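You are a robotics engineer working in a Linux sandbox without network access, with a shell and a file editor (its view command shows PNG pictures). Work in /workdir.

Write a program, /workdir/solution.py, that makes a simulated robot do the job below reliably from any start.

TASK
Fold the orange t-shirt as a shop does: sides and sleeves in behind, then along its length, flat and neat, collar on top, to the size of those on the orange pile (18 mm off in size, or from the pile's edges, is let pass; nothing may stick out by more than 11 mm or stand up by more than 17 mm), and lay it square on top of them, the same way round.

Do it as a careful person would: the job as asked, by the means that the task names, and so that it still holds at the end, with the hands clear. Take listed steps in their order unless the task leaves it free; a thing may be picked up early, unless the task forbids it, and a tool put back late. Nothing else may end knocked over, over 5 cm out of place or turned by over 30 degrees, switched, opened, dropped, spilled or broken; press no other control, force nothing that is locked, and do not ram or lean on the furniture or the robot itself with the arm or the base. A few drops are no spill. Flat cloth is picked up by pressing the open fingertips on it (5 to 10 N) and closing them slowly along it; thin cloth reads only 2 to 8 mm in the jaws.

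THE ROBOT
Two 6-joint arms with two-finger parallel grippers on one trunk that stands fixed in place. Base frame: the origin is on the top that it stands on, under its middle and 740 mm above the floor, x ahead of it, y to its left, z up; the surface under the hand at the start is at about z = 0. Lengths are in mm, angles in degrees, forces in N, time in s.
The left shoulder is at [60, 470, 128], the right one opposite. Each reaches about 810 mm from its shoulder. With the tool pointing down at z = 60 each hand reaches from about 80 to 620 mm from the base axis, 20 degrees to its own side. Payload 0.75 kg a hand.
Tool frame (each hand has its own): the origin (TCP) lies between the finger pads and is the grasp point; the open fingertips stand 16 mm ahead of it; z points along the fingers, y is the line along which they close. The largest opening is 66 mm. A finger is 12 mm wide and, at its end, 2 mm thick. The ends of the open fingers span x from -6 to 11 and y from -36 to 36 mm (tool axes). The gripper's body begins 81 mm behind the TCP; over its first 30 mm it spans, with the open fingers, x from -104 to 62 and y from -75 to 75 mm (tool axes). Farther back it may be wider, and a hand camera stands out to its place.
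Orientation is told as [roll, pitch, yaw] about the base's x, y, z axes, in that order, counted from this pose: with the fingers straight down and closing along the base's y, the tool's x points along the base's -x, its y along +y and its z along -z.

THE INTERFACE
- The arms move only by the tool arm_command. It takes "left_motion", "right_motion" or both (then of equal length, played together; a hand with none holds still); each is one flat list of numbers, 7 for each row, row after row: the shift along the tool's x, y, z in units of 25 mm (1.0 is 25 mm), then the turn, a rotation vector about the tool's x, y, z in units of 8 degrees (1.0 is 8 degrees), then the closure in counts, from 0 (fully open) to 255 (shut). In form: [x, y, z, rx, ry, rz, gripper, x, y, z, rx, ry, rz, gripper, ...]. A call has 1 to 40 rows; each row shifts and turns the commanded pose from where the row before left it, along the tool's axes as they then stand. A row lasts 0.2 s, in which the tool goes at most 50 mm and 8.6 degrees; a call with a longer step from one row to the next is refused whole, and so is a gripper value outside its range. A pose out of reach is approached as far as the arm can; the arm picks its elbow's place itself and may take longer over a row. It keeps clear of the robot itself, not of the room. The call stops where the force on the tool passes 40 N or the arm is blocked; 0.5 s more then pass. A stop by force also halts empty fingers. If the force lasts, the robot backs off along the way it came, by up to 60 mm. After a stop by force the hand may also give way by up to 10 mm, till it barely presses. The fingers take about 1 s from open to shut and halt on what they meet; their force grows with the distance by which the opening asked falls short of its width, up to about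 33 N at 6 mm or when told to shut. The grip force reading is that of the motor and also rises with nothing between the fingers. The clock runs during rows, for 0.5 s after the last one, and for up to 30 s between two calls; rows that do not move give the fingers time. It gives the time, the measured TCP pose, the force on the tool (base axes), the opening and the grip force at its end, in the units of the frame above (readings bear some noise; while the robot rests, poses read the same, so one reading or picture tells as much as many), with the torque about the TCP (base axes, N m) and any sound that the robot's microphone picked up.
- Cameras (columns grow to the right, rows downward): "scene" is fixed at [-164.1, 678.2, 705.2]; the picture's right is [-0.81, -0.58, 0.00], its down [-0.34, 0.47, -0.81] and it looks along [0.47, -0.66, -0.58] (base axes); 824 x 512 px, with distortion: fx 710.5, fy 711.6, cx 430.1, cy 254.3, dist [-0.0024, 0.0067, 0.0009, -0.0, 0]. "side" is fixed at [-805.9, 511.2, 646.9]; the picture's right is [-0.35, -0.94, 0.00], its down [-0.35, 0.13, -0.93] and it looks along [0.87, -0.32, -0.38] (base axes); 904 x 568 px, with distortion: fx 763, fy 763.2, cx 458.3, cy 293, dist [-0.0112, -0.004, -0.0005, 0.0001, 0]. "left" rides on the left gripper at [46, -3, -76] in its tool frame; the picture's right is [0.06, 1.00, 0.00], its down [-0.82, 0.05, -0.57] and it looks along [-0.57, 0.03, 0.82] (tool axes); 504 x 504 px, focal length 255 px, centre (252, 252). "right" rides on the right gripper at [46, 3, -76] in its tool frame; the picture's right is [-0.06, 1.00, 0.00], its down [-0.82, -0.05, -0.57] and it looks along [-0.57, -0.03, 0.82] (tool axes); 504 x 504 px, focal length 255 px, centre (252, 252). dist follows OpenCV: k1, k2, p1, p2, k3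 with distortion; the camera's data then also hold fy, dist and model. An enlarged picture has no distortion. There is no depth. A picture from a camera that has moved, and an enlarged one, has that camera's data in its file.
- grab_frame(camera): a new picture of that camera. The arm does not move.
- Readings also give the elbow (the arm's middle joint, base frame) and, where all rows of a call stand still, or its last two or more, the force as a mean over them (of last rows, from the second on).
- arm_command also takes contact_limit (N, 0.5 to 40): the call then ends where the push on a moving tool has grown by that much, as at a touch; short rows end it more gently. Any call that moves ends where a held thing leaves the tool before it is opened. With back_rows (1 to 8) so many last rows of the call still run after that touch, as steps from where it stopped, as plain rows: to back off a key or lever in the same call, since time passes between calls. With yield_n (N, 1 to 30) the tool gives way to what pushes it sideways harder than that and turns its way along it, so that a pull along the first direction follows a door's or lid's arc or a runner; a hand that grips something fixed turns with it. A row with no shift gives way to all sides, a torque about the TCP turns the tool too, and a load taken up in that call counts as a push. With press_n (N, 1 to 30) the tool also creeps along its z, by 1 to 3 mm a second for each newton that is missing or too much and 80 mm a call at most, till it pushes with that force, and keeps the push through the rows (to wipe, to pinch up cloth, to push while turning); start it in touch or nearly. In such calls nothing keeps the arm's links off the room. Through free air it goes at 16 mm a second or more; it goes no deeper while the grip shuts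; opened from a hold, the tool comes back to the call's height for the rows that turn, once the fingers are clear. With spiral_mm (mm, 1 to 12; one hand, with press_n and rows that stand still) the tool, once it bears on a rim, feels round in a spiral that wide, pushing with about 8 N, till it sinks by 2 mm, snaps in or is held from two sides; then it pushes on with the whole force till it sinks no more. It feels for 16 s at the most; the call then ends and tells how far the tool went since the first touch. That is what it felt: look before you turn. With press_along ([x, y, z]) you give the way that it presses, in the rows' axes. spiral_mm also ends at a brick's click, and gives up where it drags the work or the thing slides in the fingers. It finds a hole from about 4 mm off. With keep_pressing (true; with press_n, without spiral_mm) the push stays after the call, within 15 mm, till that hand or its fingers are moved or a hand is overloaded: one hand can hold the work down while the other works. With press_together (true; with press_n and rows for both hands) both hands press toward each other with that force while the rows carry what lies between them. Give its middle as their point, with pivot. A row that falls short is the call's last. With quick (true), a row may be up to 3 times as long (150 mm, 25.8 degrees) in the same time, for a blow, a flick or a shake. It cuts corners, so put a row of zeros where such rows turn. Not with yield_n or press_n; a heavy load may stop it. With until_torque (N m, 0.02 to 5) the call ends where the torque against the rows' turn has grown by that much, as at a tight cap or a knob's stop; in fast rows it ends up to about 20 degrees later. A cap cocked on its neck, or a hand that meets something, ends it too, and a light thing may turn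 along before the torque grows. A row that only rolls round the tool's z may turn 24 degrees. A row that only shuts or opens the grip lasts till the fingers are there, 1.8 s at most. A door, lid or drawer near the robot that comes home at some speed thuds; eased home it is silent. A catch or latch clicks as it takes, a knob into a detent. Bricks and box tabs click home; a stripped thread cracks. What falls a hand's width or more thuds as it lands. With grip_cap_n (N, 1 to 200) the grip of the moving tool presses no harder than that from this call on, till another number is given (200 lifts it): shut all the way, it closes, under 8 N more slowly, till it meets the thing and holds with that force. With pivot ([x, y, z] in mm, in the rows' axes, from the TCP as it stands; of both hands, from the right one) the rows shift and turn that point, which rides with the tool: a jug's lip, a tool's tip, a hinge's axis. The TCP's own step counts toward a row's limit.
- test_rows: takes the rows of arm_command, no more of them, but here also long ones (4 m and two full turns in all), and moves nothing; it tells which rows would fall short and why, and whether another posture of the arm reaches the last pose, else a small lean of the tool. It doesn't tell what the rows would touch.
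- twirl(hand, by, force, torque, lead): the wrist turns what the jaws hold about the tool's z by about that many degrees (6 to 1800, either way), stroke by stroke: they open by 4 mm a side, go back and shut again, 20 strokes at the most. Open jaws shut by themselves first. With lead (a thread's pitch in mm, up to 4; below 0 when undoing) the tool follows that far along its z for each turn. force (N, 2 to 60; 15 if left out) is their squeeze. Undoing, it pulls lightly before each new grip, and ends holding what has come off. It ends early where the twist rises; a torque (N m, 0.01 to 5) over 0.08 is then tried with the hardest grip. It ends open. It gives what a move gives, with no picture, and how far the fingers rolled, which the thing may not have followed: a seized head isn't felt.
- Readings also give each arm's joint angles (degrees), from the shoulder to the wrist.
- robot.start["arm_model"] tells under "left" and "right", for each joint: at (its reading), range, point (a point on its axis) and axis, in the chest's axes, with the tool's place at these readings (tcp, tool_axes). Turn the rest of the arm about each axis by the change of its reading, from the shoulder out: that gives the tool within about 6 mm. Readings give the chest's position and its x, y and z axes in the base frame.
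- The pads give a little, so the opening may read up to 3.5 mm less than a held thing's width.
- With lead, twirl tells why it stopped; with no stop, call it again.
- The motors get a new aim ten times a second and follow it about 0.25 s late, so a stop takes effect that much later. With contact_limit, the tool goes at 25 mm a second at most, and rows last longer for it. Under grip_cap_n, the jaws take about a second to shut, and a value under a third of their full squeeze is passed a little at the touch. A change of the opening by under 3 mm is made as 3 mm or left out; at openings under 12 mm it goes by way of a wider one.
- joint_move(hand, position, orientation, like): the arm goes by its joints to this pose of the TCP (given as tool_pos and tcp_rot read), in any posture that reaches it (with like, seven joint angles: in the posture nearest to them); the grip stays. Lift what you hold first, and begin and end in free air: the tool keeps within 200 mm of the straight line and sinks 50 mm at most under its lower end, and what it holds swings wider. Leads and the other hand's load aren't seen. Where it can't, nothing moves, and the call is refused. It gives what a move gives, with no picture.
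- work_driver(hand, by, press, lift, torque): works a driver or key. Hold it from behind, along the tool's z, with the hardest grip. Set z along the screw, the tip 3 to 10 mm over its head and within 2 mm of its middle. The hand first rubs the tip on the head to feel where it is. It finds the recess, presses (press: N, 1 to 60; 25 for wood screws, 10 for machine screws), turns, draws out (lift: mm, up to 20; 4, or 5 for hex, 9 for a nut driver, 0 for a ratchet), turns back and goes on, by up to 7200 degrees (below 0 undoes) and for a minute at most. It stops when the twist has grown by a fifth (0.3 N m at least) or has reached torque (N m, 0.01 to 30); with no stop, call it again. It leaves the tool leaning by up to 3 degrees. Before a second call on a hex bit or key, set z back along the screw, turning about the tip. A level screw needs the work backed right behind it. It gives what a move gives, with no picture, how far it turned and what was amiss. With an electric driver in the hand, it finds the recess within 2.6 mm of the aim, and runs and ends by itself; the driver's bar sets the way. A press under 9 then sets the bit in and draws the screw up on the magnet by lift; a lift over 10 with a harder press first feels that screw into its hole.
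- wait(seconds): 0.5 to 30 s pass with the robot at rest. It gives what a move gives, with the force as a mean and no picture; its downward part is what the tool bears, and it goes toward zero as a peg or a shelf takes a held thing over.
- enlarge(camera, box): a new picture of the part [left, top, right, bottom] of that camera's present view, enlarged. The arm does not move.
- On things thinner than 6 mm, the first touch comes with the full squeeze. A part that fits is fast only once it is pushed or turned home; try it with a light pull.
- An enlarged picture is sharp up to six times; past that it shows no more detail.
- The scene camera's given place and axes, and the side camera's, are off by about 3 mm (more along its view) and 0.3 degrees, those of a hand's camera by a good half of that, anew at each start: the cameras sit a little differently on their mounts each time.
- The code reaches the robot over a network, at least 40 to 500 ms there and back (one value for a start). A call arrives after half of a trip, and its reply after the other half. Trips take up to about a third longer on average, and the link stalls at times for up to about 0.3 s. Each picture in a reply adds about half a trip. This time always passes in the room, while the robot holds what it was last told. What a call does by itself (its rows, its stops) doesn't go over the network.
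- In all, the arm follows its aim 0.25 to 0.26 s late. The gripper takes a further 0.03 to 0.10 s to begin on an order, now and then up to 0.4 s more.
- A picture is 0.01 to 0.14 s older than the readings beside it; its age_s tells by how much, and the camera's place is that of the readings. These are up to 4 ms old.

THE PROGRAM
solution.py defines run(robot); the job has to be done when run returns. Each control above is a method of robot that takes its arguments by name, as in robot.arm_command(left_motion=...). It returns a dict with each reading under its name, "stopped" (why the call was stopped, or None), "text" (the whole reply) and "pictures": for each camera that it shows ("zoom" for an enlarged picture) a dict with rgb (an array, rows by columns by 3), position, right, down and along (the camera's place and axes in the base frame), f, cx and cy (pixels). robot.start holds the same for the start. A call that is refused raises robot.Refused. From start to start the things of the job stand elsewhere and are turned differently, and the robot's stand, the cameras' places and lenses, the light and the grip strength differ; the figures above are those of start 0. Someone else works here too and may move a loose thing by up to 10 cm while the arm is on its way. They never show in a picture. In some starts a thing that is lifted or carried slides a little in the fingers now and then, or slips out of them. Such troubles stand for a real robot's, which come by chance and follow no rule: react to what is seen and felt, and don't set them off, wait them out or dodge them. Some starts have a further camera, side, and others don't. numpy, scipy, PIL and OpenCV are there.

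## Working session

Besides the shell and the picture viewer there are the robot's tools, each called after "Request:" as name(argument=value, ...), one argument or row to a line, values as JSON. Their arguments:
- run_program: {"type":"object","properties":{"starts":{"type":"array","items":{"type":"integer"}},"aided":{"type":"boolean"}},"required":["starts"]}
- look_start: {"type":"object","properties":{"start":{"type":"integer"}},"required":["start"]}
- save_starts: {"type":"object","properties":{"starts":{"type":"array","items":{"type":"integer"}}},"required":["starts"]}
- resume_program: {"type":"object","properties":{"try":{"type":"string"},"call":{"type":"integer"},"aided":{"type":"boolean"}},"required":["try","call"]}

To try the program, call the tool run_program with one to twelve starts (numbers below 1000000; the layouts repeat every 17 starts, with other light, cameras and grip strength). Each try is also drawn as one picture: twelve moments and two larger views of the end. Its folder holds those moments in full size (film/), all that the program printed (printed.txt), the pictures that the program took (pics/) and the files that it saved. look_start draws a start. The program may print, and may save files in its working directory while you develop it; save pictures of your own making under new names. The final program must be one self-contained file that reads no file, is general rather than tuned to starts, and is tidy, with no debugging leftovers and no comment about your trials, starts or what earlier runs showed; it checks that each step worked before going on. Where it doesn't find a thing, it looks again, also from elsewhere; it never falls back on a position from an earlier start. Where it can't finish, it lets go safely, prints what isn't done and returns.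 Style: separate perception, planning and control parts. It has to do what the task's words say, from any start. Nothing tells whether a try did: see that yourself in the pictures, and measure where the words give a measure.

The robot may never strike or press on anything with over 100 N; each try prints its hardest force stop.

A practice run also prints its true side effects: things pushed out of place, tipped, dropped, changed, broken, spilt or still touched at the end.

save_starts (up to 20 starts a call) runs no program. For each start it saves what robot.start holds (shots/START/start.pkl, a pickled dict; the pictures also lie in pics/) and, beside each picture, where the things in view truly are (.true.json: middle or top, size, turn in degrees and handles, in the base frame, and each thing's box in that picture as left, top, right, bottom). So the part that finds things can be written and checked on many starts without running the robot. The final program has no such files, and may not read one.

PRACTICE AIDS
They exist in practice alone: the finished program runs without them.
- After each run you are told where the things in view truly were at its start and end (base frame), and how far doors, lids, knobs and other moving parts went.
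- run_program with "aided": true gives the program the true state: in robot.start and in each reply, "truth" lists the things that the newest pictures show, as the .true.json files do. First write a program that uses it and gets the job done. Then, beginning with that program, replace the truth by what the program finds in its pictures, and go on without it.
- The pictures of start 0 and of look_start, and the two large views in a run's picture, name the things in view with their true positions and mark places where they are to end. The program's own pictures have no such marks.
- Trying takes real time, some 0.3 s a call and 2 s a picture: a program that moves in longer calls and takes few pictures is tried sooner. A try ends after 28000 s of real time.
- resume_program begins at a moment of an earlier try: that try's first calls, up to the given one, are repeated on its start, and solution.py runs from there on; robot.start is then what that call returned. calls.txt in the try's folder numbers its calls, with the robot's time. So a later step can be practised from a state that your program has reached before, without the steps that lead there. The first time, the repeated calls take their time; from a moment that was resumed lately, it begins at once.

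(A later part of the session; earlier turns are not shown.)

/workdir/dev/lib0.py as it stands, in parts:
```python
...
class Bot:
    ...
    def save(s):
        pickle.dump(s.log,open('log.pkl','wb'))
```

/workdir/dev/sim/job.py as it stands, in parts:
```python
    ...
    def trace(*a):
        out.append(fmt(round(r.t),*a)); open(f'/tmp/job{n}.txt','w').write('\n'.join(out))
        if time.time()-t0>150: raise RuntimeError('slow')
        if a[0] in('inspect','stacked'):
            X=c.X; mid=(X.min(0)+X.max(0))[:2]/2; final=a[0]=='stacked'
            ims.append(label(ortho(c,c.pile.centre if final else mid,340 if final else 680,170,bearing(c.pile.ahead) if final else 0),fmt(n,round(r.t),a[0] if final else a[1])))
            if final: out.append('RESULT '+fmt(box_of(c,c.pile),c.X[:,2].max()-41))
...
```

```bash
cd /workdir; cat src/55_site* src/35_pile* src/30_map*
```

```text
# =============================================================================
# Planning: where to lay the cloth
# =============================================================================

MIDDLE = np.array([330.0, 0.0])              # of the table that both hands reach


class Reach:
    """How hard a place is for a hand: about the lean in degrees that it takes at the table, over 60 if it's too far."""
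    HEIGHTS = np.arange(10.0, 611.0, 120.0)
    CLOSING_STEP = 15.0

    def __init__(self):
        self.grid = Grid((-200.0, -700.0), (900.0, 700.0), 20.0)
        self.strain = np.array([self._layer(z) for z in self.HEIGHTS])
        self.pinching = np.array([self._pinch_layer(closing) for closing in np.arange(0.0, 180.0, self.CLOSING_STEP)])

    def _pinch_layer(self, closing):
        lean, spin = (part.ravel() for part in np.meshgrid(np.arange(-52.5, 53.0, 7.5), [closing - 90.0, closing + 90.0]))
        points, cost = at_height(self.grid.points(), 0.0), np.full(self.grid.shape, np.inf)
        near = (norm(points - SHOULDER["left"]) < 800) & (points[..., 0] > 0)
        cost[near] = pinch_cost("left", points[near][:, None], spin, lean).min(1)
        return np.minimum(cost, 60.0 + 0.3 * ndimage.distance_transform_edt(np.isinf(cost)) * self.grid.step)

    def pinch(self, hand, points, closing, leeway):
        """The cost of pinches at these points that close along these bearings, give or take `leeway`."""
        column, row = np.moveaxis(self.grid.to_pixels(points[..., :2] * [1, SIDE[hand]]), -1, 0)
        costs = []
        for off in np.arange(-leeway, leeway + 1.0, self.CLOSING_STEP):
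            layer = np.round(SIDE[hand] * (closing + off) / self.CLOSING_STEP) % len(self.pinching)
            costs.append(ndimage.map_coordinates(self.pinching, [layer, row, column], order=1, mode="nearest") + (off / 30.0) ** 2)
        return np.min(costs, 0)

    def _layer(self, z):
        tips = at_height(self.grid.points(), z)
        outward = bearing(tips - SHOULDER["left"])
        most = np.interp(z, [10.0, 250.0, 450.0], [60.0, 95.0, 115.0])
        strain = np.full(self.grid.shape, np.nan)
        for lean, aside in itertools.product(np.linspace(0.0, most, 13), (0, -35, 35, -70, 70, 180)):
            todo = np.isnan(strain) & (norm(tips - SHOULDER["left"]) < 830)
            axes = leaned(heading(outward[todo] + aside) * lean, outward[todo])
            tcp = tips[todo] - TIP * axes[..., 2]
            able = joint_slack(inverse("left", tcp, axes) * [1, 1, 1, 1, 1, 0]) > 1.5
            able[able] = clearance(tcp[able], axes[able]) > 6
            strain[todo] = np.where(able, lean * 60.0 / most, np.nan)
        beyond = ndimage.distance_transform_edt(np.isnan(strain)) * self.grid.step
        return np.where(np.isnan(strain), 58.0 + 0.5 * beyond, strain)

    def __call__(self, hand, points):
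        column, row = np.moveaxis(self.grid.to_pixels(points[..., :2] * [1, SIDE[hand]]), -1, 0)
        level = (points[..., 2] - self.HEIGHTS[0]) / (self.HEIGHTS[1] - self.HEIGHTS[0])
        return ndimage.map_coordinates(self.strain, [level, row, column], order=1, mode="nearest")


def crossed_arms(line):
    """A cost for the bearing from the right hand to the left one."""
    return (np.maximum(np.abs(wrap(line - 90.0)) - 70.0, 0) / 15.0) ** 2


class Placements:
    """Many ways to lay a frame on the table, to be costed all at once."""

    def __init__(self, reach, centres, angles):
        self.reach = reach
        self.centre, self.angle = np.repeat(centres, len(angles), 0), np.tile(angles, len(centres))
        self.ahead = heading(self.angle)

    def points(self, local):
        """Points given as (along, across, height), for every placement."""
        along, across, height = np.asarray(local, float).T
        flat = self.centre[:, None] + along[:, None] * self.ahead[:, None] + across[:, None] * left_of(self.ahead)[:, None]
        return at_height(flat, height)

    def best(self, cost):
        index = cost.argmin()
        return shirt_frame(self.centre[index], self.angle[index]), cost[index]

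    def nearest(self, frame):
        return (norm(self.centre - frame.centre) + 200.0 * norm(self.ahead - frame.ahead)).argmin()

    def strain(self, hand, local):
        """The cost of reaching all of these points."""
        need = self.reach(hand, self.points(local)).max(1)
        return (need / 40.0) ** 4 + (np.maximum(need - 52.0, 0) / 3.0) ** 2

    def crossing(self, hand, grips):
        """The cost of crossed arms when `hand` has the first of two grips."""
        return crossed_arms(self.angle + bearing(SIDE[hand] * (grips[0] - grips[1])))

    def drawing(self, hand, grips, way, depth, floor=0.0):
        """The cost of drawing out cloth along `way` that `hand` holds at the first grip, the other hand at the second."""
        return self.crossing(hand, grips) + sum(
            self.strain(who, [(*(grip - way * part * depth), floor + 20 + part * depth) for part in (0, 0.5, 1)]) / 2
            for who, grip in zip((hand, OTHER[hand]), grips))


PUSH_HEIGHT, PUSH_GAP = 9.0, 30.0            # the fingertips come down to this height, this far from the pile's side
PUSH_LEANS = np.arange(16.0, 53.0, 6.0)      # the fingers point under the pile, so that they touch its lowest shirt alone
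PILE_GYRATION = 86.0                         # the mean lever of the friction under the pile


class Push(NamedTuple):
    """A push on a side of the pile, or with a corner between the open fingers; all is in the pile's axes."""
    way: np.ndarray                          # where the pile goes
    facing: np.ndarray                       # where the fingers point
    touch: np.ndarray                        # where the middle between the fingertips is


PUSH_STEPS = [np.array(step) for step in itertools.product((-1, 0, 1), repeat=2) if any(step)]
PUSHES = [Push(unit(step * PILE_SIZE), unit(step), -step * PILE_SIZE / 2 + unit(step) * (25.0 if all(step) else -6.0))
          for step in PUSH_STEPS]


def pushing_costs(hand, flip, tips, facings):
    """The hand's spins for pushing at these places, either way round, and the cost of each lean there."""
    spins = np.broadcast_to(facings + 90.0 * (1 - flip), len(tips))
    leans, spread = np.meshgrid(PUSH_LEANS, spins)
    costs = pinch_cost(hand, at_height(tips, 0.0)[:, None], spread, flip * leans)
    return spins, costs - (leans / 25.0) ** 2 + ((leans - 27.0) / 20.0) ** 2


class WayHome:
    """For every place of the pile, about how many pushes it takes from there to where the pile belongs."""
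    CELLS = 30

    def __init__(self, site, home):
        self.site, self.home, self.step = site, home, PILE_SIZE / 16.0
        cells = np.stack(np.mgrid[-self.CELLS:self.CELLS + 1, -self.CELLS:self.CELLS + 1], -1)
        centres = home.point(*np.moveaxis(cells * self.step, -1, 0))
        free = ~self.cramped(centres) & (norm(centres - MIDDLE) < 560.0)
        ables = []
        for push in PUSHES:
            tips, facing = centres[free] + push.touch @ home.axes(), bearing(push.facing @ home.axes())
            able = free.copy()
            able[free] = np.min([pushing_costs(hand, flip, tips, facing)[1] for hand in HANDS for flip in (1, -1)], (0, 2)) < 3.0
            ables.append(able & ndimage.shift(able, 2 * np.sign(push.way), order=0))
        self.pushes = np.minimum((norm(cells * self.step) / 30.0) ** 2, 30.0)
        for _, (step, able) in itertools.product(range(4), zip(PUSH_STEPS, ables)):
            reached = self.pushes
            for _ in range(self.CELLS):
                reached = np.where(able, ndimage.shift(reached, -step, order=0, cval=99.0) + 0.015, 99.0)
                self.pushes = np.minimum(self.pushes, reached + 1.0)

    def cramped(self, centres):
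        """Whether the pile would meet the robot's stand or overhang the table at these places."""
        rim = self.home.covering(25.0) - self.home.centre
        room = [np.minimum(self.site.grid.sample(self.site.to_stand, places) - 8.0, self.site.grid.sample(self.site.to_edge, places) + 25.0).min(-1)
                for places in (centres[..., None, :] + rim, self.home.centre + rim)]
        return room[0] < min(room[1] - 3.0, 0.0)

    def effort(self, centres):
        cells = self.home.local(centres).reshape(-1, 2) / self.step + self.CELLS
        return ndimage.map_coordinates(self.pushes, cells.T, order=1, mode="nearest").reshape(np.shape(centres)[:-1])


class Site:
    """The free part of the table, and the best places on it for each job."""

    def __init__(self, table, pile, reach):
        self.table, self.pile, self.reach = table, pile, reach
        self.grid = Grid((-400.0, -800.0), (1100.0, 800.0), 10.0)
        points = self.grid.points()
        self.to_edge = depth_inside(table, points)
        self.to_stand = np.min([norm(points) - 48.0] + [norm(points - SHOULDER[hand][:2]) - 110.0 for hand in HANDS], 0)
        self.to_things = np.minimum(self.to_stand, -depth_inside(pile.corners(), points))
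        self.placements = Placements(reach, np.mgrid[130:620:16.0, -320:321:16.0].reshape(2, -1).T, np.arange(0.0, 360.0, 7.5))
        self.on_left = "left" if pile.ahead[0] > 0 else "right"      # the hand that has the shirt's left over the pile

    def above(self, place, gap):
        """The point this far above whatever lies at a place."""
        on_pile = depth_inside(self.pile.corners(30.0), place) > 0
        return at_height(place, gap + on_pile * (PILE_HEIGHT + 6.0))

    def crowding(self, points, from_things, from_edge):
        """A cost for points that are nearer than this to things or to the table's edge."""
        near = np.maximum(from_things - self.grid.sample(self.to_things, points), 0).max(-1)
        over = np.maximum(from_edge - self.grid.sample(self.to_edge, points), 0).max(-1)
        return (near / 15.0) ** 2 + (over / 15.0) ** 2

    def cloth_cost(self, along=(-np.inf, np.inf), across=(-np.inf, np.inf), from_things=18.0):
        """The cost of crowding the part of the flat shirt that lies within these limits."""
        cloth = np.vstack([PATTERN.points[::10], PATTERN_POLYGON, 0.7 * PATTERN.points[::16], 0.3 * PATTERN.points[::48]])
        cloth = np.clip(cloth, *np.array([along, across]).T)
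        return self.crowding(self.placements.points(at_height(cloth, 0.0)), from_things, -5.0)

    @cache
    def taking_cost(self, hold, hand):
        """How ill each placement suits this hold, with `hand` at its first grip."""
        cost = self.placements.crossing(hand, hold.grips)
        for who, grip in zip((hand, OTHER[hand]), hold.grips):
            points = self.placements.points([at_height(grip, 0.0)])
            cost = cost + self.reach.pinch(who, points[:, 0], self.placements.angle + hold.closing, hold.leeway)
            cost = cost + self.crowding(points, 45.0, 35.0)
        return cost

    @cache
    def laying_cost(self, hold, hand):
        """How ill each placement suits laying the shirt there by this hold, and the steps that follow."""
        cost = self.placements.drawing(hand, hold.grips, hold.way, hold.depth + 20.0)
        if hold is BY_SLEEVES:
            onward = [self.taking_cost(BY_HEM, who) for who in HANDS]
            return cost + self.cloth_cost(along=(-np.inf, 150.0)) + np.min(onward, 0)
        if hold is BY_HEM:
            onward = [self.taking_cost(side, who) + np.minimum(self.tucking_cost(side, who), self.relaying_cost(side, who))
                      for side in BY_SIDE.values() for who in HANDS]
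            return cost + 1.5 * self.cloth_cost(across=(-235.0, 235.0)) + np.min(onward, 0)
        return cost + self.finishing_cost(hold)

    def relaying_cost(self, hold, hand):
        """The cost of folding the first side in by laying the whole shirt elsewhere."""
        return self.laying_cost(hold, hand).min() + V['relay']

    @cache
    def tucking_cost(self, hold, hand):
        """The cost of folding the first side in where the shirt lies."""
        return self.placements.drawing(hand, hold.grips, hold.way, FLAP_DEPTH) + self.finishing_cost(hold)

    @cache
    def finishing_cost(self, first):
        """How ill each placement suits the steps after the fold that this hold makes."""
        side = int(first.way[1])
        second = BY_SIDE[-side]
        tucking = [self.taking_cost(second, hand) + self.placements.drawing(hand, second.grips, second.way, FLAP_DEPTH) for hand in HANDS]
        across = sorted((side * PACKET_WIDTH / 2, -side * 235.0))
        return 2.0 * self.cloth_cost(across=across) + np.min(tucking, 0) + self.strip_cost()

    @cache
    def strip_cost(self):
        """How ill each placement suits the last fold, with the pile moved beside it."""
        places = self.placements
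        cost = self.taking_cost(BY_WAIST, self.on_left) + 2.0 * self.cloth_cost(across=(-PACKET_WIDTH / 2, PACKET_WIDTH / 2))
        cost = cost + places.drawing(self.on_left, BY_WAIST.grips, BY_WAIST.way / 2, BY_WAIST.depth)
        cost = cost + (wrap(places.angle - bearing(self.pile.ahead)) / 60.0) ** 2
        good = np.argsort(cost)[:2500]
        strips = Box(places.centre[good, None], places.ahead[good, None], SHIRT_LENGTH + 20.0, PACKET_WIDTH + 20.0)
        staging = np.full(len(cost), 200.0)
        staging[good] = self.staging_costs(strips).min(1)
        return cost + staging

    @cache
    def stagings(self):
        """The best places for the pile to have the shirt laid on it with both hands: middles and costs."""
        pile = self.pile
        shifts = np.mgrid[-420:421:15.0, -420:421:15.0].reshape(2, -1).T
        places = Placements(self.reach, pile.point(*shifts.T), [bearing(pile.ahead)])
        grips = pair(-PACKET_LENGTH / 2 + 15.0, BY_WAIST.grips[0, 1])
        cost = 2.0 * places.drawing(self.on_left, grips, BY_WAIST.way, BY_WAIST.depth + 30.0, PILE_HEIGHT)
        cost += norm(shifts) / 150.0 + (norm(shifts) > 0) + np.minimum(WayHome(self, pile).effort(places.centre), V['push_cap'])
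        rim = places.points(at_height(pile.local(pile.covering()), 0.0))[..., :2]
        room = np.minimum(self.grid.sample(self.to_stand, rim) - 15.0, self.grid.sample(self.to_edge, rim) - 10.0).min(1)
        cost += (np.minimum(room - min(room[norm(shifts).argmin()], 0.0), 0.0) / 8.0) ** 2
        best = np.argsort(cost)[:300]
        return places.centre[best], cost[best]

    def staging_costs(self, strip):
        """The costs of those places when the pile has to get there past a strip."""
        centres, cost = self.stagings()
        room = np.min([strip.gap(replace(self.pile, centre=centres + part * (self.pile.centre - centres))) for part in (0, 0.3, 0.6)], 0)
        return cost + (np.maximum(20.0 - room, 0) / 6.0) ** 2

    def staging(self, strip):
        return replace(self.pile, centre=self.stagings()[0][self.staging_costs(strip).argmin()])

    def grasp_cost(self, grasp, hand):
        cost = sum(pinch.cost(who) for who, pinch in grasp.pinches(hand).items())
        return cost + crossed_arms(bearing(SIDE[hand] * (grasp.points[0] - grasp.points[1]))) + self.crowding(grasp.points, 25.0, 15.0)

    def for_shaking_out(self, span, depth=350.0):
        """Where to lay cloth held at two far corners: their middle and the way to draw it."""
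        places, half = self.placements, span / 2
        cloth = [(0, across, 0) for across in np.linspace(-half, half, 7)]
        cloth += [(-part * depth, across * half, 0) for part in (0.35, 0.7, 1.0) for across in np.linspace(-1, 1, 5) * (1.05 - 0.45 * part)]
        cost = self.crowding(places.points(cloth), 10.0, 0.0) / 4
        cost += self.crowding(places.points([(-0.85 * depth, across, 0) for across in (-170, 0, 170)]), 40.0, 35.0) / 2
        cost += np.min([places.strain(hand, [(-10, half, 10), (-300, 130, 10)]) + places.strain(OTHER[hand], [(-10, -half, 10), (-300, -130, 10)])
                        + places.drawing(hand, pair(0.0, half), np.array([1.0, 0.0]), depth) for hand in HANDS], 0)
        return places.best(cost)[0]

    def for_drawing_out(self, hand, length=560.0):
        """Where to draw out cloth that hangs from one hand: the place of its tail and the way to go."""
        places, run = self.placements, length - 70.0
        cost = places.strain(hand, [(0, 0, length + 30), (run / 2, 0, length / 2), (run, 0, 80)]) / 2
        cost += places.strain(OTHER[hand], [(-20, 0, 10), (60, 60, 10), (60, -60, 10), (140, 0, 10)]) * 3
        cost += self.crowding(places.points([(along, 0, 0) for along in (0, 80, 160)]), 110.0, 100.0) / 6
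        cost += self.crowding(places.points([(along, 0, 0) for along in np.linspace(200, run, 5)]), 50.0, 60.0) / 40
        cost += 2.0 * (1 - SIDE[hand] * places.ahead[:, 1]) ** 2
        return places.best(cost)[0]


# =============================================================================
# Perception: the print and the pile
# =============================================================================

PACKET_LENGTH, PACKET_WIDTH = PILE_SIZE = np.array([244.0, 215.0])      # a folded shirt, as on the pile
PILE_HEIGHT, LOADED_HEIGHT = 42.0, 62.0      # of the pile without and with the new shirt
DISC_RADIUS = 47.0                           # the print: a pale disc with a dark eye ...
TEXT_BELOW_DISC, TEXT_SIZE = 80.0, (26.0, 150.0)   # ... and a line of text on the side away from the collar


def find_disc(rgb, grid):
    """Where a top-down picture shows the printed disc most clearly: its middle and a score up to 1."""
    orange, value = is_orange(rgb), rgb.max(-1).astype(np.float32)
    if not orange.any():
        return None, 0.0
    pale = ~orange & (value > 0.8 * np.median(value[orange]))
    reach = int((DISC_RADIUS + 18) / grid.step)
    radius = norm(np.stack(np.mgrid[-reach:reach + 1, -reach:reach + 1], -1)) * grid.step

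    def share(mask, inner, outer):
        ring = ((radius >= inner) & (radius < outer)).astype(np.float32)
        return cv2.filter2D(mask.astype(np.float32), -1, ring / ring.sum(), borderType=cv2.BORDER_CONSTANT)

    score = (share(pale, 20, DISC_RADIUS) * share(orange, DISC_RADIUS, DISC_RADIUS + 16)
             * (0.3 + 0.7 * share(~pale, 0, 12)))
    best = np.unravel_index(score.argmax(), grid.shape)
    return grid.to_table(best[::-1]), float(score[best])


def print_direction(rgb, grid, disc):
    """The unit vector from the text to the disc, which points at the collar, and how clear the text is."""
    orange = is_orange(rgb)
    pale = (~orange & (rgb.max(-1) > 0.8 * np.median(rgb.max(-1)[orange]))).astype(np.float32)
    angles = np.arange(0.0, 360.0, 1.0)
    ahead = heading(angles)[:, None, None]

    def band(mask, first, last):
        down = np.arange(first, last + 1, 3.0)[:, None, None]
        across = np.linspace(-0.5, 0.5, 40)[:, None] * TEXT_SIZE[1]
        return grid.sample(mask, disc - down * ahead + across * left_of(ahead)).mean((1, 2))

    near, far = TEXT_BELOW_DISC - TEXT_SIZE[0] / 2, TEXT_BELOW_DISC + TEXT_SIZE[0] / 2
    score = band(pale, near, far) * band(orange, near - 14, near - 2) * (0.5 + 0.5 * band(orange, far + 2, far + 8))
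    score = ndimage.gaussian_filter1d(score, 2.0, mode="wrap")
    return heading(angles[score.argmax()]), float(score.max())


@dataclass
class Pile(Box):
    """The top shirt of the pile; `ahead` points at its collar."""
    height: float = 0.0

    def regular(self):
        return replace(self, length=PACKET_LENGTH, width=PACKET_WIDTH)


def measure_pile(views, near, height=40.0):
    """The folded shirt that lies uppermost near a place, from its print and its outline; None if it isn't seen."""
    grid = Grid(near - 230.0, near + 230.0, 1.5)
    sightings = []
    for view in views:
        disc, score = find_disc(view.top_down(view.rgb, grid, height), grid)
        if score > 0.55:
            sight = at_height(disc, height) - view.position
            sightings.append((view, unit(sight), view.focal[0] * sight[2] ** 2 / norm(sight) ** 3))
    if not sightings:
        return None
    seen, rays, weights = (list(part) for part in zip(*sightings))
    rays, weights, origins = np.array(rays), np.array(weights) ** 2, np.array([view.position for view in seen])
    across_ray = np.eye(3) - rays[:, :, None] * rays[:, None]
    trust = weights / weights.max()
    for _ in range(6):
        prior = np.diag([0.0, 0.0, 0.01])
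        middle = np.linalg.solve(np.einsum("n,nij->ij", trust, across_ray) + prior,
                                 np.einsum("n,nij,nj->i", trust, across_ray, origins) + prior[2] * height)
        miss = norm(np.einsum("nij,nj->ni", across_ray, middle - origins))
        trust = weights / weights.max() / (1 + (miss / 3.0) ** 2)
    best = [seen[k] for k in np.argsort(-trust)[:5]]
    directions = [print_direction(view.top_down(view.rgb, grid, middle[2]), grid, middle[:2]) for view in best]
    ahead = unit(sum(direction * score ** 2 for direction, score in directions))
    pile = Pile(middle[:2], ahead, 0.0, 0.0, middle[2])
    slants = np.array([edge_lines(view, pile)[1:, 1] for view in best])
    if np.isfinite(slants).any():
        pile.ahead = heading(bearing(ahead) + 0.6 * np.nanmedian(slants))
    reaches = np.fmin.reduce([edge_lines(view, pile)[:, 0] for view in best])
    if np.isnan(reaches).any():
        reaches = np.fmin.reduce([edge_lines(view, pile)[:, 0] for view in seen])
    offsets = (reaches.reshape(2, 2) - PILE_SIZE[:, None] / 2) * [1, -1]
    if np.isnan(offsets).all(1).any():
        return None
    pile.centre = pile.point(*np.nanmean(offsets, 1))
    pile.length, pile.width = reaches.reshape(2, 2).sum(1)
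    return pile


def edge_lines(view, pile):
    """The cloth's edges ahead of, behind, left and right of the pile's middle: how far out, and how slanted."""
    grid = Grid(pile.centre - 200.0, pile.centre + 200.0, 1.0)
    rgb = view.top_down(view.rgb, grid, pile.height - 10.0)
    orange = is_orange(rgb)
    bare = ~orange & (rgb.max(-1) > 42) & (view.top_down(usable_pixels(view, None) * np.uint8(255), grid, pile.height - 10.0) > 250)
    out, aside = np.arange(175.0, 80.0, -1.0), np.linspace(-75.0, 75.0, 31)
    lines = np.full((4, 2), np.nan)
    for line, way in zip(lines, (pile.ahead, -pile.ahead, left_of(pile.ahead), -left_of(pile.ahead))):
        spots = pile.centre + out[:, None, None] * way + aside[:, None] * left_of(way)
        edge = (grid.sample(orange, spots) > 0.5).argmax(0)
        clear = (edge > 5) & (grid.sample(bare, spots)[edge - 5, np.arange(len(aside))] > 0.5)
        if clear.sum() > 15:
            line[:] = np.percentile(out[edge[clear]], 90), -np.degrees(np.polyfit(aside[clear], out[edge[clear]], 1)[0])
    return lines


def cloth_in_view(views):
    """The places that any cloth covers, and the middles of the two clearest printed discs on it."""
    grid = Grid((-250.0, -750.0), (900.0, 750.0), 3.0)
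    top = TopView(views, grid, 30.0)
    cloth, discs = grid.morph(top.cloth, cv2.MORPH_OPEN, 12), []
    rgb = top.rgb * grid.morph(cloth, cv2.MORPH_DILATE, 20)[..., None]
    for _ in range(2):
        disc, score = find_disc(rgb, grid)
        if score > 0.2:
            discs.append(disc)
            rgb[norm(grid.points() - disc) < 110.0] = 0
    return grid.points()[cloth], discs


def find_pile(views):
    """The printed patch of cloth that has the size and the height of the pile; None if there is none."""
    def misfit(pile):
        return np.nan_to_num(np.abs([pile.length, pile.width] - PILE_SIZE), nan=12.0).sum() + abs(pile.height - PILE_HEIGHT)

    piles = [pile for disc in cloth_in_view(views)[1] if (pile := measure_pile(views, disc)) and misfit(pile) < 45.0]
    return min(piles, key=misfit, default=None)

# =============================================================================
# Perception: the cloth from above
# =============================================================================

TABLE_GRID = Grid((-250.0, -700.0), (850.0, 700.0), 2.0)
# The part of a hand camera's picture that the open fingers leave free.
CLEAR_OF_FINGERS = np.array([(2, 2), (501, 2), (501, 218), (337, 184), (324, 228), (398, 450), (398, 501),
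                             (96, 501), (96, 450), (181, 222), (174, 189), (2, 228)], np.int32)
HAND_WINDOW = cv2.fillPoly(np.zeros((504, 504), np.uint8), [CLEAR_OF_FINGERS], 1)


class TopView:
    """Several views merged on a horizontal plane: where there is cloth, and what it looks like."""

    def __init__(self, views, grid=TABLE_GRID, z=3.0, pile=None):
        self.grid, self.views = grid, views
        points = at_height(grid.points(), z)
        self.rgb = np.zeros(grid.shape + (3,), np.uint8)
        self.detail, cloth, bare = np.zeros((3,) + grid.shape, np.float32)
        self.seen = np.zeros(grid.shape, bool)
        for view in views:
            orange, usable = is_orange(view.rgb), usable_pixels(view, pile)
            pixels = view.project(points).astype(np.float32)
            layers = np.dstack([orange & usable, ~orange & ~is_dark(view.rgb) & usable, usable]).astype(np.float32)
            is_cloth, is_bare, is_seen = np.moveaxis(cv2.remap(layers, pixels, None, cv2.INTER_LINEAR), -1, 0)
            sight = view.position - points
            detail = view.focal[0] * sight[..., 2] ** 2 / norm(sight) ** 3 * (is_seen > 0.5)
            detail *= np.where(is_cloth + is_bare > 0.5, 1.0, 0.3)
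            cloth += is_cloth * detail ** 2
            bare += is_bare * detail ** 2
            better = detail > self.detail
            self.rgb[better] = cv2.remap(view.rgb, pixels, None, cv2.INTER_LINEAR)[better]
            self.detail[better] = detail[better]
        self.seen = self.detail > 0
        self.orange = cloth > 1.5 * bare
        self.cloth = ndimage.binary_fill_holes(grid.morph(self.orange, cv2.MORPH_CLOSE, 3))
        self.mask = largest_patch(self.cloth)

    def unseen_rim(self, pile):
        """The places next to the cloth that no view shows, but for those that the pile hides."""
        places = self.grid.points()[self.grid.morph(self.mask, cv2.MORPH_DILATE, 8) & ~self.seen & ~self.mask]
        return places[(depth_inside(pile.corners(45.0), places) < 0) & (norm(places) > 70.0)]


def usable_pixels(view, pile):
    """The pixels of a view that neither the fingers nor the pile fill."""
    usable = HAND_WINDOW.copy() if view.name in HANDS and view.whole else np.ones(view.rgb.shape[:2], np.uint8)
    if pile is not None:
        solid = np.concatenate([at_height(pile.corners(14), z) for z in (0.0, 44.0)])
        if ((solid - view.position) @ view.axes[:, 2] > 20).all():
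            cv2.fillConvexPoly(usable, cv2.convexHull(view.project(solid).astype(np.int32)), 0)
    return usable > 0


def largest_patch(mask):
    labels, count = ndimage.label(mask)
    return labels == 1 + np.bincount(labels.ravel())[1:].argmax() if count else mask



def find_table(views):
    """The table top as a convex, anticlockwise polygon: what has the colour of the ground before the robot."""
    grid = Grid((-350.0, -850.0), (1000.0, 850.0), 6.0)
    x, y = np.moveaxis(grid.points(), -1, 0)
    before_robot = (x > 80) & (x < 450) & (np.abs(y) < 350)
    votes, seen = np.zeros(grid.shape), np.zeros(grid.shape)
    for view in views:
        rgb = view.top_down(cv2.GaussianBlur(view.rgb, (0, 0), 1.2), grid, 0.0)
        free = HAND_WINDOW & ~cv2.dilate(is_orange(view.rgb).astype(np.uint8), np.ones((7, 7), np.uint8))
        free = view.top_down(free * 255, grid, 0.0) > 250
        sample = free & before_robot & ~is_dark(rgb)
        if sample.sum() > 500:
            shade = np.log(rgb + 4.0).mean(-1)
            tint = np.log(rgb + 4.0) - shade[..., None]
            votes += free & (norm(tint - np.median(tint[sample], 0)) < 0.045) & (np.abs(shade - np.median(shade[sample])) < 0.55)
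            seen += free
    top = largest_patch(grid.morph(votes > 0.55 * seen, cv2.MORPH_OPEN, 20))
    hull = cv2.convexHull(grid.points()[top].astype(np.float32))
    return cv2.approxPolyDP(hull, 10.0, True)[:, 0].astype(float)
```

```bash
cd /workdir; ls runs | tail -30 | tr '\n' ' '; echo; for s in 5 6 12 13 14; do echo == $s; grep -E "^\S* *(\{|first |second|stack|lay [hs]|strip )|pinched" runs/014_start$s/trace.txt | tail -14 | cut -c1-200; done; ls runs/014_start5 runs/014_start5/film
```

```text
012_start12 012_start13 012_start14 012_start3 012_start4 012_start41 012_start43 012_start5 012_start6 012_start8 013_start0 013_start12 013_start13 013_start14 013_start3 013_start4 013_start43 013_start6 014_start0 014_start1 014_start12 014_start13 014_start14 014_start15 014_start3 014_start4 014_start5 014_start6 014_start8 014_start9 
== 5
# pinched left [-1.8, -3.0, -1.8] 3.0 [-1.2, -14.9] 6.3
# lay sleeve left [[499.1, 105.0, 0.0], [166.3, -126.4, 0.0]] [434.0, -48.0] 0.0
# pinched left [1.9, 3.0, -1.7] 7.2 [0.0, 0.0] 7.0 right [0.1, 0.1, -2.4] 7.8 [-13.9, -5.6] 8.2
# lay hem left [[208.7, 60.0, 0.0], [237.7, -239.2, 0.0]] [306.0, -80.0] -7.5
# pinched left [0.3, 1.3, -1.9] 2.5 [-0.4, -11.2] 7.9 right [0.5, -1.4, -0.4] 3.0 [0.4, -3.7] 10.2
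# first options [(21, 1, 'l', False), (429, 1, 'l', True), (16, 1, 'r', False), (422, 1, 'r', True), (999, -1, 'l', False), (999, -1, 'l', True), (999, -1, 'r', False), (999, -1, 'r', True)]
# first False right 1.0 [[499.9, -4.5, 0.0], [85.8, 52.7, 0.0]] [338.0, -144.0] -127.5
# pinched right [-0.2, 1.8, 0.3] 3.2 [26.2, -0.2] 5.7 left [-0.1, -0.3, -1.2] 3.5 [-33.4, 4.6] 5.8
# second right [[131.7, -235.2, 0.0], [403.3, 98.1, 0.0]] [340.3, -138.2] -129.2
# pinched right [0.9, 0.6, -1.4] 6.5 [-9.5, -11.6] 9.1 left [0.8, -0.8, -0.7] 6.8 [2.4, 2.9] 6.8
# strip 480.5 212.0 0.4 3.0 1.9 [4.6, -8.1]
# stack [[381.7, -164.5, 0.0], [291.4, -91.7, 0.0]] [333.4, -132.0] -128.9 [264.6, 243.5] -170.3
# pinched right [0.4, -2.4, -1.6] 3.2 [-20.4, 16.5] 10.2 left [-0.2, -1.5, -2.7] 2.0 [8.8, -7.1] 6.0
# stacked [0.6, 10.1] 5.4 241.0 241.0 69.0
== 6
# pinched right [4.6, -1.3, -1.4] 2.2 [0.0, 0.0] 9.0
# pinched left [-0.9, -0.3, 0.1] 7.8 [0.0, 0.0] 6.9
# lay sleeve right [[209.5, 29.6, 0.0], [592.7, 290.6, 0.0]] [226.0, 0.0] 180.0
# pinched right [0.3, 2.6, -1.5] 3.0 [-14.1, -5.2] 5.7 left [1.4, 3.8, -0.8] 1.8 [0.0, 0.0] 5.6
# lay hem right [[463.6, -152.4, 0.0], [447.5, 129.6, 0.0]] [354.0, 80.0] 157.5
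# pinched right [0.1, -0.3, -0.2] 7.0 [0.0, 0.0] 5.5 left [0.8, 2.7, 0.6] 6.5 [0.0, 0.0] 7.9
# first options [(13, 1, 'l', False), (316, 1, 'l', True), (31, 1, 'r', False), (340, 1, 'r', True), (999, -1, 'l', False), (999, -1, 'l', True), (999, -1, 'r', False), (999, -1, 'r', True)]
# first False left 1.0 [[158.7, 72.8, 0.0], [529.9, -99.0, 0.0]] [242.0, -32.0] 120.0
# pinched left [-0.4, 0.2, -0.7] 3.2 [-17.0, 7.9] 10.0 right [-0.9, 0.2, -3.2] 2.8 [10.2, -4.7] 6.7
# second left [[218.1, 184.1, 0.0], [448.1, -173.3, 0.0]] [241.8, -38.4] 122.8
# pinched left [2.4, 1.8, -0.4] 7.0 [0.0, 0.0] 10.5 right [0.8, 1.4, -0.3] 6.8 [2.0, -3.2] 6.3
# strip 476.5 209.8 1.6 2.3 5.1 [3.6, 2.1]
# stack [[209.1, -70.6, 0.0], [289.5, -18.1, 0.0]] [246.5, -40.2] 123.1 [493.4, 132.1] 149.0
# pinched right [-2.5, -2.1, -2.8] 7.2 [3.1, 2.0] 11.6 left [3.5, 2.1, -0.8] 2.2 [-22.0, -14.3] 7.2
== 12
# lay sleeve left [[552.2, 328.8, 0.0], [236.7, 4.2, 0.0]] [418.0, 112.0] 0.0
# pinched left [-0.6, 1.3, -2.1] 4.0 [0.0, 0.0] 6.6 right [-1.4, 1.7, -2.4] 3.3 [-5.8, -4.8] 8.3
# lay hem left [[219.4, 276.9, 0.0], [198.2, -35.9, 0.0]] [338.0, 16.0] 0.0
# pinched left [-0.2, -1.8, -2.7] 3.6 [0.3, 3.7] 9.4 right [-1.7, -0.4, -4.3] 3.6 [-1.0, 15.0] 8.6
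# lay hem right [[104.2, -140.7, 0.0], [111.2, 160.1, 0.0]] [322.0, 48.0] 165.0
# pinched right [-1.4, -0.9, -6.0] 2.6 [-11.1, 27.9] 5.3 left [0.7, 2.8, -6.8] 3.0 [-10.4, -24.1] 11.3
# first options [(14, 1, 'l', False), (665, 1, 'l', True), (29, 1, 'r', False), (683, 1, 'r', True), (999, -1, 'l', False), (999, -1, 'l', True), (999, -1, 'r', False), (999, -1, 'r', True)]
# first False left 1.0 [[149.9, 25.4, 0.0], [520.6, -98.9, 0.0]] [258.0, -16.0] 120.0
# pinched left [-0.3, -0.0, -3.6] 3.0 [-21.3, 7.2] 6.0 right [-1.3, 0.4, -6.7] 7.9 [7.1, -2.4] 11.1
# second left [[254.0, 203.7, 0.0], [453.8, -140.5, 0.0]] [271.5, -26.7] 120.1
# pinched left [-0.6, 2.6, -2.8] 8.6 [0.0, 0.0] 13.4 right [-1.6, 0.2, -5.6] 5.6 [1.9, -3.2] 9.4
# strip 440.5 215.1 2.5 4.4 19.5 [10.9, 3.5]
# stack [[235.5, -53.5, 0.0], [318.4, -5.1, 0.0]] [274.4, -25.0] 120.2 [507.0, 165.6] 139.4
# pinched right [-2.8, 0.4, -4.1] 6.9 [6.5, 3.8] 8.9 left [2.2, 1.9, -3.6] 2.0 [-19.4, -11.3] 8.1
== 13
# pinched left [-0.1, 0.6, 0.3] 3.4 [0.0, 0.0] 6.6
# lay sleeve left [[515.4, 348.9, 0.0], [219.6, -3.4, 0.0]] [466.0, 112.0] 7.5
# pinched left [2.2, 0.8, 0.8] 4.5 [-2.4, -2.9] 9.3 right [-0.6, -0.9, -2.1] 3.1 [-8.2, -7.7] 8.3
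# lay hem left [[238.2, 247.4, 0.0], [267.2, -61.0, 0.0]] [354.0, 112.0] -22.5
# pinched left [-0.5, 5.2, -1.2] 2.2 [0.0, 0.0] 13.2 right [0.4, -2.1, -2.7] 2.5 [0.0, 0.0] 10.3
# first options [(999, 1, 'l', False), (999, 1, 'l', True), (999, 1, 'r', False), (999, 1, 'r', True), (30, -1, 'l', False), (147, -1, 'l', True), (20, -1, 'r', False), (128, -1, 'r', True)]
# first False right -1.0 [[507.4, -50.9, 0.0], [117.5, 102.7, 0.0]] [418.0, 32.0] -82.5
# pinched right [0.2, -0.4, -6.0] 4.2 [18.2, -4.5] 7.5 left [0.8, -0.8, -3.6] 2.2 [-24.4, 9.6] 7.1
# second right [[522.0, -167.1, 0.0], [496.4, 246.1, 0.0]] [409.0, 31.3] -86.5
# pinched right [1.1, 0.6, -3.7] 7.0 [0.0, 0.0] 8.8 left [-0.4, 1.0, 1.3] 2.0 [0.0, 0.0] 8.0
# strip 470.5 200.4 1.4 13.4 8.4 [6.2, 18.4]
# stack [[477.2, 41.3, 0.0], [337.5, 32.1, 0.0]] [407.6, 31.7] -86.2 [165.8, -186.6] -5.8
# pinched left [-1.5, 1.2, -2.7] 3.9 [7.5, 0.5] 7.8 right [2.3, -2.7, -6.9] 2.8 [26.2, 1.7] 7.8
# stacked [12.4, -5.6] -1.7 254.0 217.0 75.7
== 14
# pinched right [3.0, -2.2, -1.1] 4.7 [0.4, 3.7] 8.3
# lay sleeve right [[238.2, -23.4, 0.0], [373.3, 387.5, 0.0]] [226.0, 48.0] 180.0
# pinched right [-0.6, 0.0, -0.1] 3.1 [0.0, 0.0] 8.2 left [-1.6, 0.7, -3.1] 3.9 [-1.9, -3.2] 10.7
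# lay hem right [[431.3, -90.2, 0.0], [454.5, 202.0, 0.0]] [322.0, 112.0] 165.0
# pinched right [1.0, 0.3, -1.4] 2.7 [0.0, 0.0] 5.8 left [-0.0, -0.2, -2.4] 3.1 [0.3, 3.7] 9.0
# first options [(18, 1, 'l', False), (999, 1, 'l', True), (87, 1, 'r', False), (999, 1, 'r', True), (999, -1, 'l', False), (999, -1, 'l', True), (999, -1, 'r', False), (999, -1, 'r', True)]
# first False left 1.0 [[137.7, 27.2, 0.0], [542.9, -57.6, 0.0]] [210.0, 16.0] 112.5
# pinched left [-0.3, -0.6, -4.1] 3.1 [-25.7, 5.4] 7.7 right [0.9, -1.4, -3.9] 2.7 [22.4, -1.7] 5.4
# second left [[212.8, 240.4, 0.0], [375.5, -122.8, 0.0]] [205.7, 10.4] 114.1
# pinched left [0.3, 2.7, -1.8] 5.5 [0.0, 0.0] 14.2 right [-0.3, 0.5, 0.7] 2.0 [1.5, -3.4] 8.1
# strip 460.0 193.1 5.3 6.5 20.8 [9.9, -12.9]
# stack [[149.9, -23.8, 0.0], [254.6, 26.2, 0.0]] [200.1, 5.7] 115.5 [433.0, 87.1] 112.1
# pinched right [0.4, -0.5, -3.1] 2.3 [-14.3, -4.6] 6.9 left [5.9, 2.0, -6.2] 2.3 [-30.5, -14.5] 8.1
# stacked [22.9, -1.5] 10.5 273.2 218.9 74.2
runs/014_start5:
calls.txt
film
film.png
log.pkl
pics
printed.txt
solution.py
trace.txt

runs/014_start5/film:
00_0s.png
01_17s.png
02_40s.png
03_66s.png
04_88s.png
05_112s.png
06_136s.png
07_162s.png
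08_205s.png
09_248s.png
10_293s.png
11_337s.png
```

```bash
cd /workdir; ls runs/014_start5/pics | tr '\n' ' '; echo; grep -n "" runs/014_start5/calls.txt | sed -n 120,175p | cut -c1-150; cat dev/packets.py
```

```text
000_left.json 000_left.png 000_right.json 000_right.png 000_scene.json 000_scene.png 000_side.json 000_side.png 003_left.json 003_left.png 004_right.json 004_right.png 006_left.json 006_left.png 007_right.json 007_right.png 010_left.json 010_left.png 011_right.json 011_right.png 013_left.json 013_left.png 014_right.json 014_right.png 017_left.json 017_left.png 018_right.json 018_right.png 020_left.json 020_left.png 021_right.json 021_right.png 031_right.json 031_right.png 044_left.json 044_left.png 058_right.json 058_right.png 072_left.json 072_left.png 083_left.json 083_left.png 084_right.json 084_right.png 087_left.json 087_left.png 088_right.json 088_right.png 100_left.json 100_left.png 101_right.json 101_right.png 103_left.json 103_left.png 104_right.json 104_right.png 116_left.json 116_left.png 117_right.json 117_right.png 119_left.json 119_left.png 120_right.json 120_right.png 134_left.json 134_left.png 135_right.json 135_right.png 137_left.json 137_left.png 138_right.json 138_right.png 139_zoom.json 139_zoom.png 140_zoom.json 140_zoom.png 151_left.json 151_left.png 152_right.json 152_right.png 155_left.json 155_left.png 156_right.json 156_right.png 157_zoom.json 157_zoom.png 158_zoom.json 158_zoom.png 160_left.json 160_left.png 161_right.json 161_right.png 163_left.json 163_left.png 164_right.json 164_right.png 174_left.json 174_left.png 175_right.json 175_right.png 177_left.json 177_left.png 178_right.json 178_right.png 192_left.json 192_left.png 193_right.json 193_right.png 195_left.json 195_left.png 196_right.json 196_right.png 197_zoom.json 197_zoom.png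 198_zoom.json 198_zoom.png 209_left.json 209_left.png 210_right.json 210_right.png 212_left.json 212_left.png 213_right.json 213_right.png 214_zoom.json 214_zoom.png 215_zoom.json 215_zoom.png 
120:120 252.2 s arm_command
121:121 255.6 s arm_command
122:122 257.1 s arm_command
123:123 260.5 s arm_command
124:124 260.6 s grab_frame
125:125 260.8 s grab_frame
126:126 263.0 s arm_command
127:127 263.1 s grab_frame
128:128 263.3 s grab_frame
129:129 263.7 s enlarge
130:130 264.1 s enlarge
131:131 266.1 s arm_command
132:132 266.2 s grab_frame
133:133 266.4 s grab_frame
134:134 268.3 s arm_command
135:135 268.4 s grab_frame
136:136 268.6 s grab_frame
137:137 273.3 s arm_command
138:138 274.5 s arm_command
139:139 275.7 s arm_command
140:140 276.7 s arm_command
141:141 277.8 s arm_command
142:142 279.0 s arm_command
143:143 280.4 s arm_command
144:144 283.0 s arm_command
145:145 283.1 s grab_frame
146:146 283.3 s grab_frame
147:147 285.9 s arm_command
148:148 286.0 s grab_frame
149:149 286.2 s grab_frame
150:150 289.4 s arm_command
151:151 290.7 s arm_command
152:152 291.9 s arm_command
153:153 292.9 s arm_command
154:154 293.9 s arm_command
155:155 296.3 s arm_command
156:156 304.2 s arm_command
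157:157 305.6 s arm_command
158:158 307.6 s arm_command
159:159 309.2 s arm_command
160:160 312.1 s arm_command
161:161 312.2 s grab_frame
162:162 312.4 s grab_frame
163:163 314.3 s arm_command
164:164 314.4 s grab_frame
165:165 314.6 s grab_frame
166:166 315.1 s enlarge
167:167 315.3 s enlarge
168:168 319.2 s arm_command
169:169 320.5 s arm_command
170:170 321.9 s arm_command
171:171 322.9 s arm_command
172:172 323.9 s arm_command
173:173 324.9 s arm_command
174:174 326.1 s arm_command
175:175 327.6 s arm_command
# usage: packets.py px tags run-globs : top view and the enlarged pictures at these tags
exec(open('/workdir/dev/tops.py').read().split("if __name__")[0])
px=int(sys.argv[1]); tags=sys.argv[2].split(','); rows=[]
for run in [r.split('/')[-1] for p in sys.argv[3:] for r in sorted(glob.glob('/workdir/runs/'+p),key=lambda r:int(r.split('start')[1]))]:
    L,X=loadlog(run); c=Calibration(L[0][2]); c.values=X.get('cal',c.values); views=[]; zooms=[]; truth={}; m=4; n=0
    for name,k,o in L[1:]:
        n+=name!='note'
        if name=='grab_frame': views.append(View(k['camera'],list(o['pictures'].values())[0],c)); zooms=[]
        if name=='enlarge': zooms.append(o['pictures']['zoom']['rgb'])
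        if name in('grab_frame','enlarge'):
            for t in o.get('truth') or []: truth[t['name'][:3]+str(t['centre'][2]>20 or t['name'][0]=='o')]=t
        if name=='note' and o.startswith(('inspect','pileat')): m=int(o.split()[-1])
        if name=='note' and o.startswith('zoomed') and o.split()[1] in tags:
            tag=o.split()[1]; t=truth['oraTrue']; final=tag not in('first','strip'); p=truth.get('folTrue')
            if final: B=Box(np.array(p['centre'][:2]),heading(p['yaw']+90.),244.,215.); size=340.
            else: H=np.array(t['own_corners'][:2]).mean(0)[:2]; N=np.array(t['neck'][:2]); B=Box((H+N)/2+7*unit(N-H),unit(N-H),484.,215.); size=560.
            g=Grid((-size/2,-size/2),(size/2,size/2),size/px); P=at_height(B.point(*np.moveaxis(g.points(),-1,0)),52. if final else 8.)
            best=np.zeros(g.shape); im=np.zeros(g.shape+(3,),'u1')
            V_=views[-m:]; sc=[]
            for v in V_:
                q=v.project(P).astype('f4'); ok=cv2.remap(usable_pixels(v,None).astype('f4'),q,None,1)>0.9; s=v.position-at_height(B.centre,50.); w=ok*(ok.mean()**3*(s[2]/norm(s))**3+1e-6)
                im[w>best]=cv2.remap(v.rgb,q,None,cv2.INTER_CUBIC)[w>best]; best=np.maximum(best,w)
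            im=np.clip(im*(215/np.percentile(im[...,0],85)),0,255).astype('u1')[:px,:px].copy()
            cv2.polylines(im,[g.to_pixels(B.local(B.corners())).round().astype(np.int32)],True,(0,255,255),1)
            for q,col in zip(t['own_corners']+[t['neck']],[(0,0,255)]*2+[(0,200,0)]*2+[(255,0,255)]): cv2.circle(im,tuple(g.to_pixels(B.local(np.array(q))).round().astype(int).tolist()),3,col,-1)
            row=[label(im,f"{run.split('start')[1]} {n} {tag} z{t['top_z']}")]
            for z in (zooms+[im*0]*2)[:int(os.environ.get('Z',2))]:
                f=px/max(z.shape[:2]); z=cv2.resize(z,None,fx=f,fy=f,interpolation=cv2.INTER_AREA); row.append(np.clip(z*(215/max(np.percentile(z[...,0],85),1)),0,255).astype('u1'))
            rows+=row
k=int(os.environ.get('Z',2))+1; show(rows,1560//(px+2)//k*k)
```

```bash
cd /workdir; python3 - <<'E'
from PIL import Image
ims=[Image.open(f'runs/014_start5/pics/{n}_zoom.png') for n in (157,158,197,198)]
print([i.size for i in ims])
W=770
o=Image.new('RGB',(2*W,1100))
for k,i in enumerate(ims):
    f=min(W/i.width,550/i.height); o.paste(i.resize((int(i.width*f),int(i.height*f)),Image.LANCZOS),((k%2)*W,(k//2)*550))
o.save('/tmp/a.png')
E
```

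```text
[(824, 511), (904, 571), (824, 511), (904, 571)]
```

View /tmp/a.png

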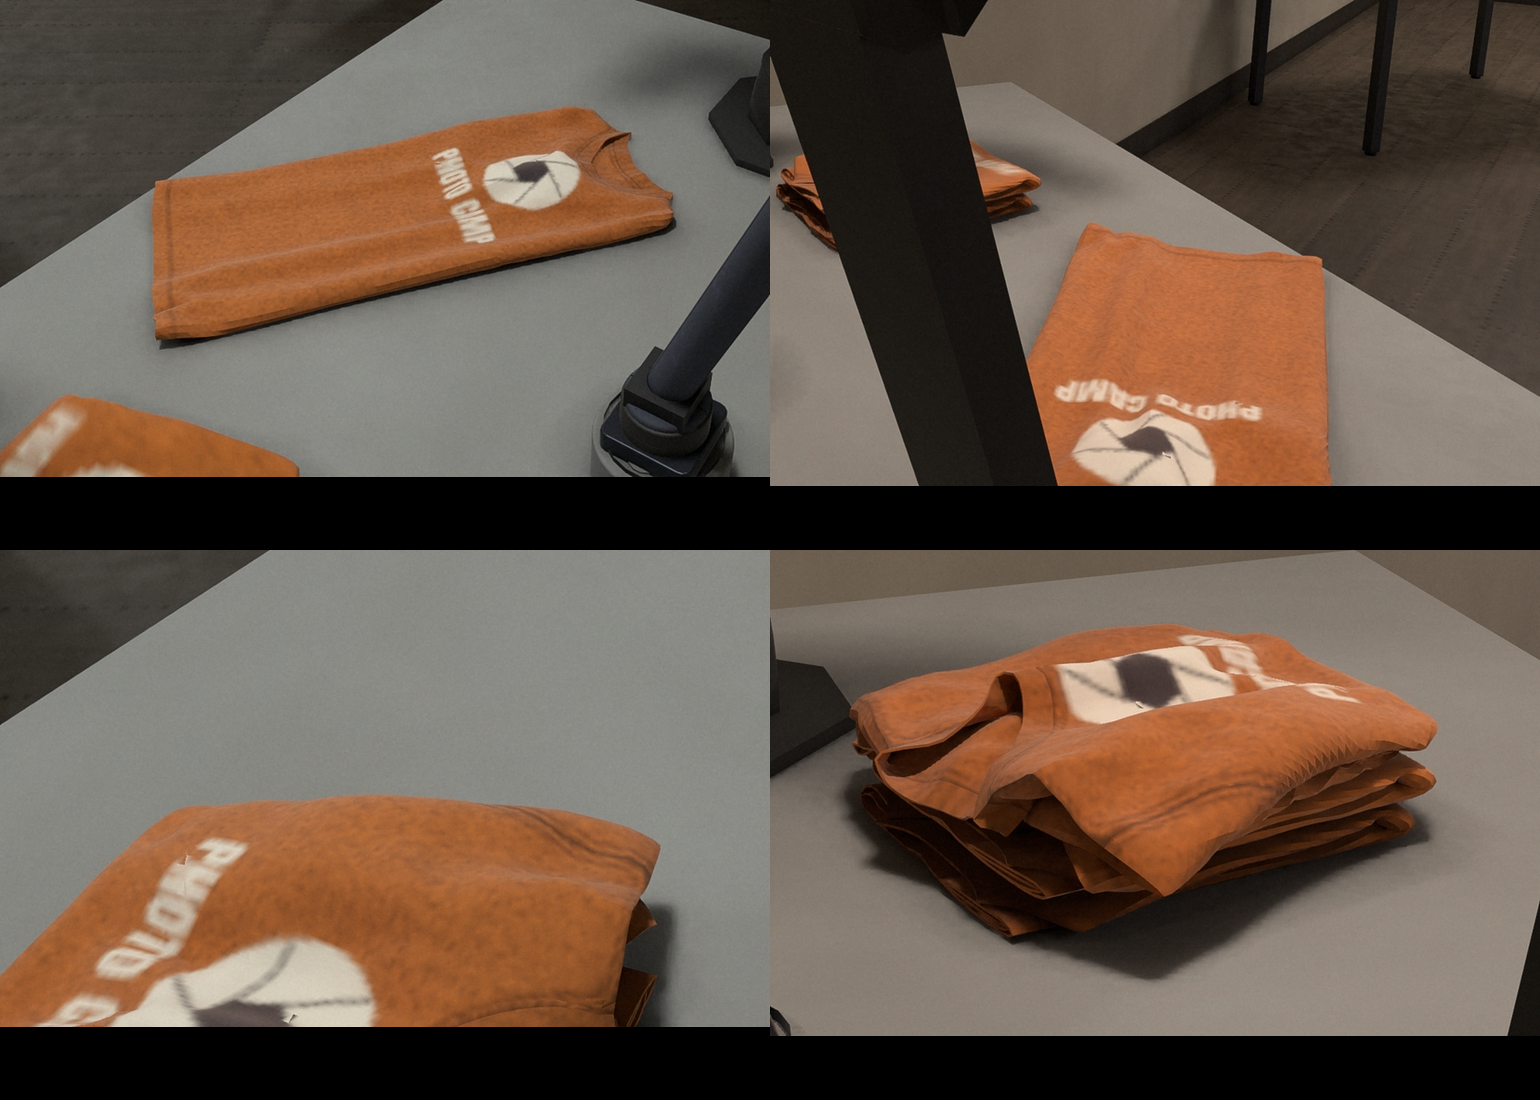

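```bash
cd /workdir; python3 - <<'E'
import glob,re,numpy as np
gaps=[]
for f in glob.glob('runs/01[0-4]_start*/trace.txt'):
    prev=''
    for l in open(f):
        if l.startswith('# pinched'):
            for m in re.finditer(r'(left|right) \[[^\]]*\] ([\d.]+) \[([-\d.]+), ([-\d.]+)\] ([-\d.]+)',l): gaps.append((prev,float(m[2]),np.hypot(float(m[3]),float(m[4])),float(m[5])))
        elif l.startswith(('# lay hem','# lay sleeve','# first F','# first T','# second','# stack ','# tail')): prev=' '.join(l.split()[1:3]) if 'lay' in l else l.split()[1]
import collections
for k in sorted({g[0] for g in gaps}):
    G=np.array([g[1:] for g in gaps if g[0]==k]); print(k,len(G),np.histogram(G[:,0],np.arange(0,14))[0])
G=np.array([g[1:] for g in gaps])
for lo,hi in((0,7),(7,9),(9,12),(12,30)): m=(G[:,2]>lo)&(G[:,2]<=hi); print('force',lo,hi,m.sum(),np.mean(G[m,0]>5).round(2))
for lo,hi in((-1,5),(5,15),(15,25),(25,60)): m=(G[:,1]>lo)&(G[:,1]<=hi); print('lean',lo,hi,m.sum(),np.mean(G[m,0]>5).round(2))
from PIL import Image
fs=['014_start5/film/07_162s.png','014_start5/film/06_136s.png','014_start5/film/05_112s.png','014_start5/film/10_293s.png']
print(Image.open('runs/'+fs[0]).size)
E
python3 - <<'E'
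import glob
from PIL import Image
fs=sorted(glob.glob('/workdir/runs/014_start*/film/*.png'))
print(len(fs))
import numpy as np
W=258
ims=[Image.open(f).convert('RGB') for f in fs if any(s in f for s in('start5/','start6/','start13/','start14/'))]
o=Image.new('RGB',(6*W,8*160))
for k,i in enumerate(ims): o.paste(i.resize((W,160)),((k%6)*W,(k//6)*160))
o.save('/tmp/a.png')
E
```

```text
 24 [0 0 0 2 4 2 4 7 2 0 1 0 1]
first 13 [0 0 3 6 1 0 1 2 0 0 0 0 0]
lay hem 28 [ 0  0  9 11  1  0  1  3  1  0  0  0  0]
lay sleeve 26 [ 0  1  0 14  2  0  1  5  3  0  0  0  0]
second 28 [1 1 7 4 1 4 4 4 2 0 0 0 0]
stack 10 [0 0 6 2 0 0 1 1 0 0 0 0 0]
tail 259 [ 7  6 72 76 14  4 16 46 13  2  1  1  1]
force 0 7 143 0.25
force 7 9 120 0.3
force 9 12 80 0.51
force 12 30 37 0.59
lean -1 5 200 0.39
lean 5 15 73 0.34
lean 15 25 61 0.33
lean 25 60 54 0.22
(640, 400)
144
```

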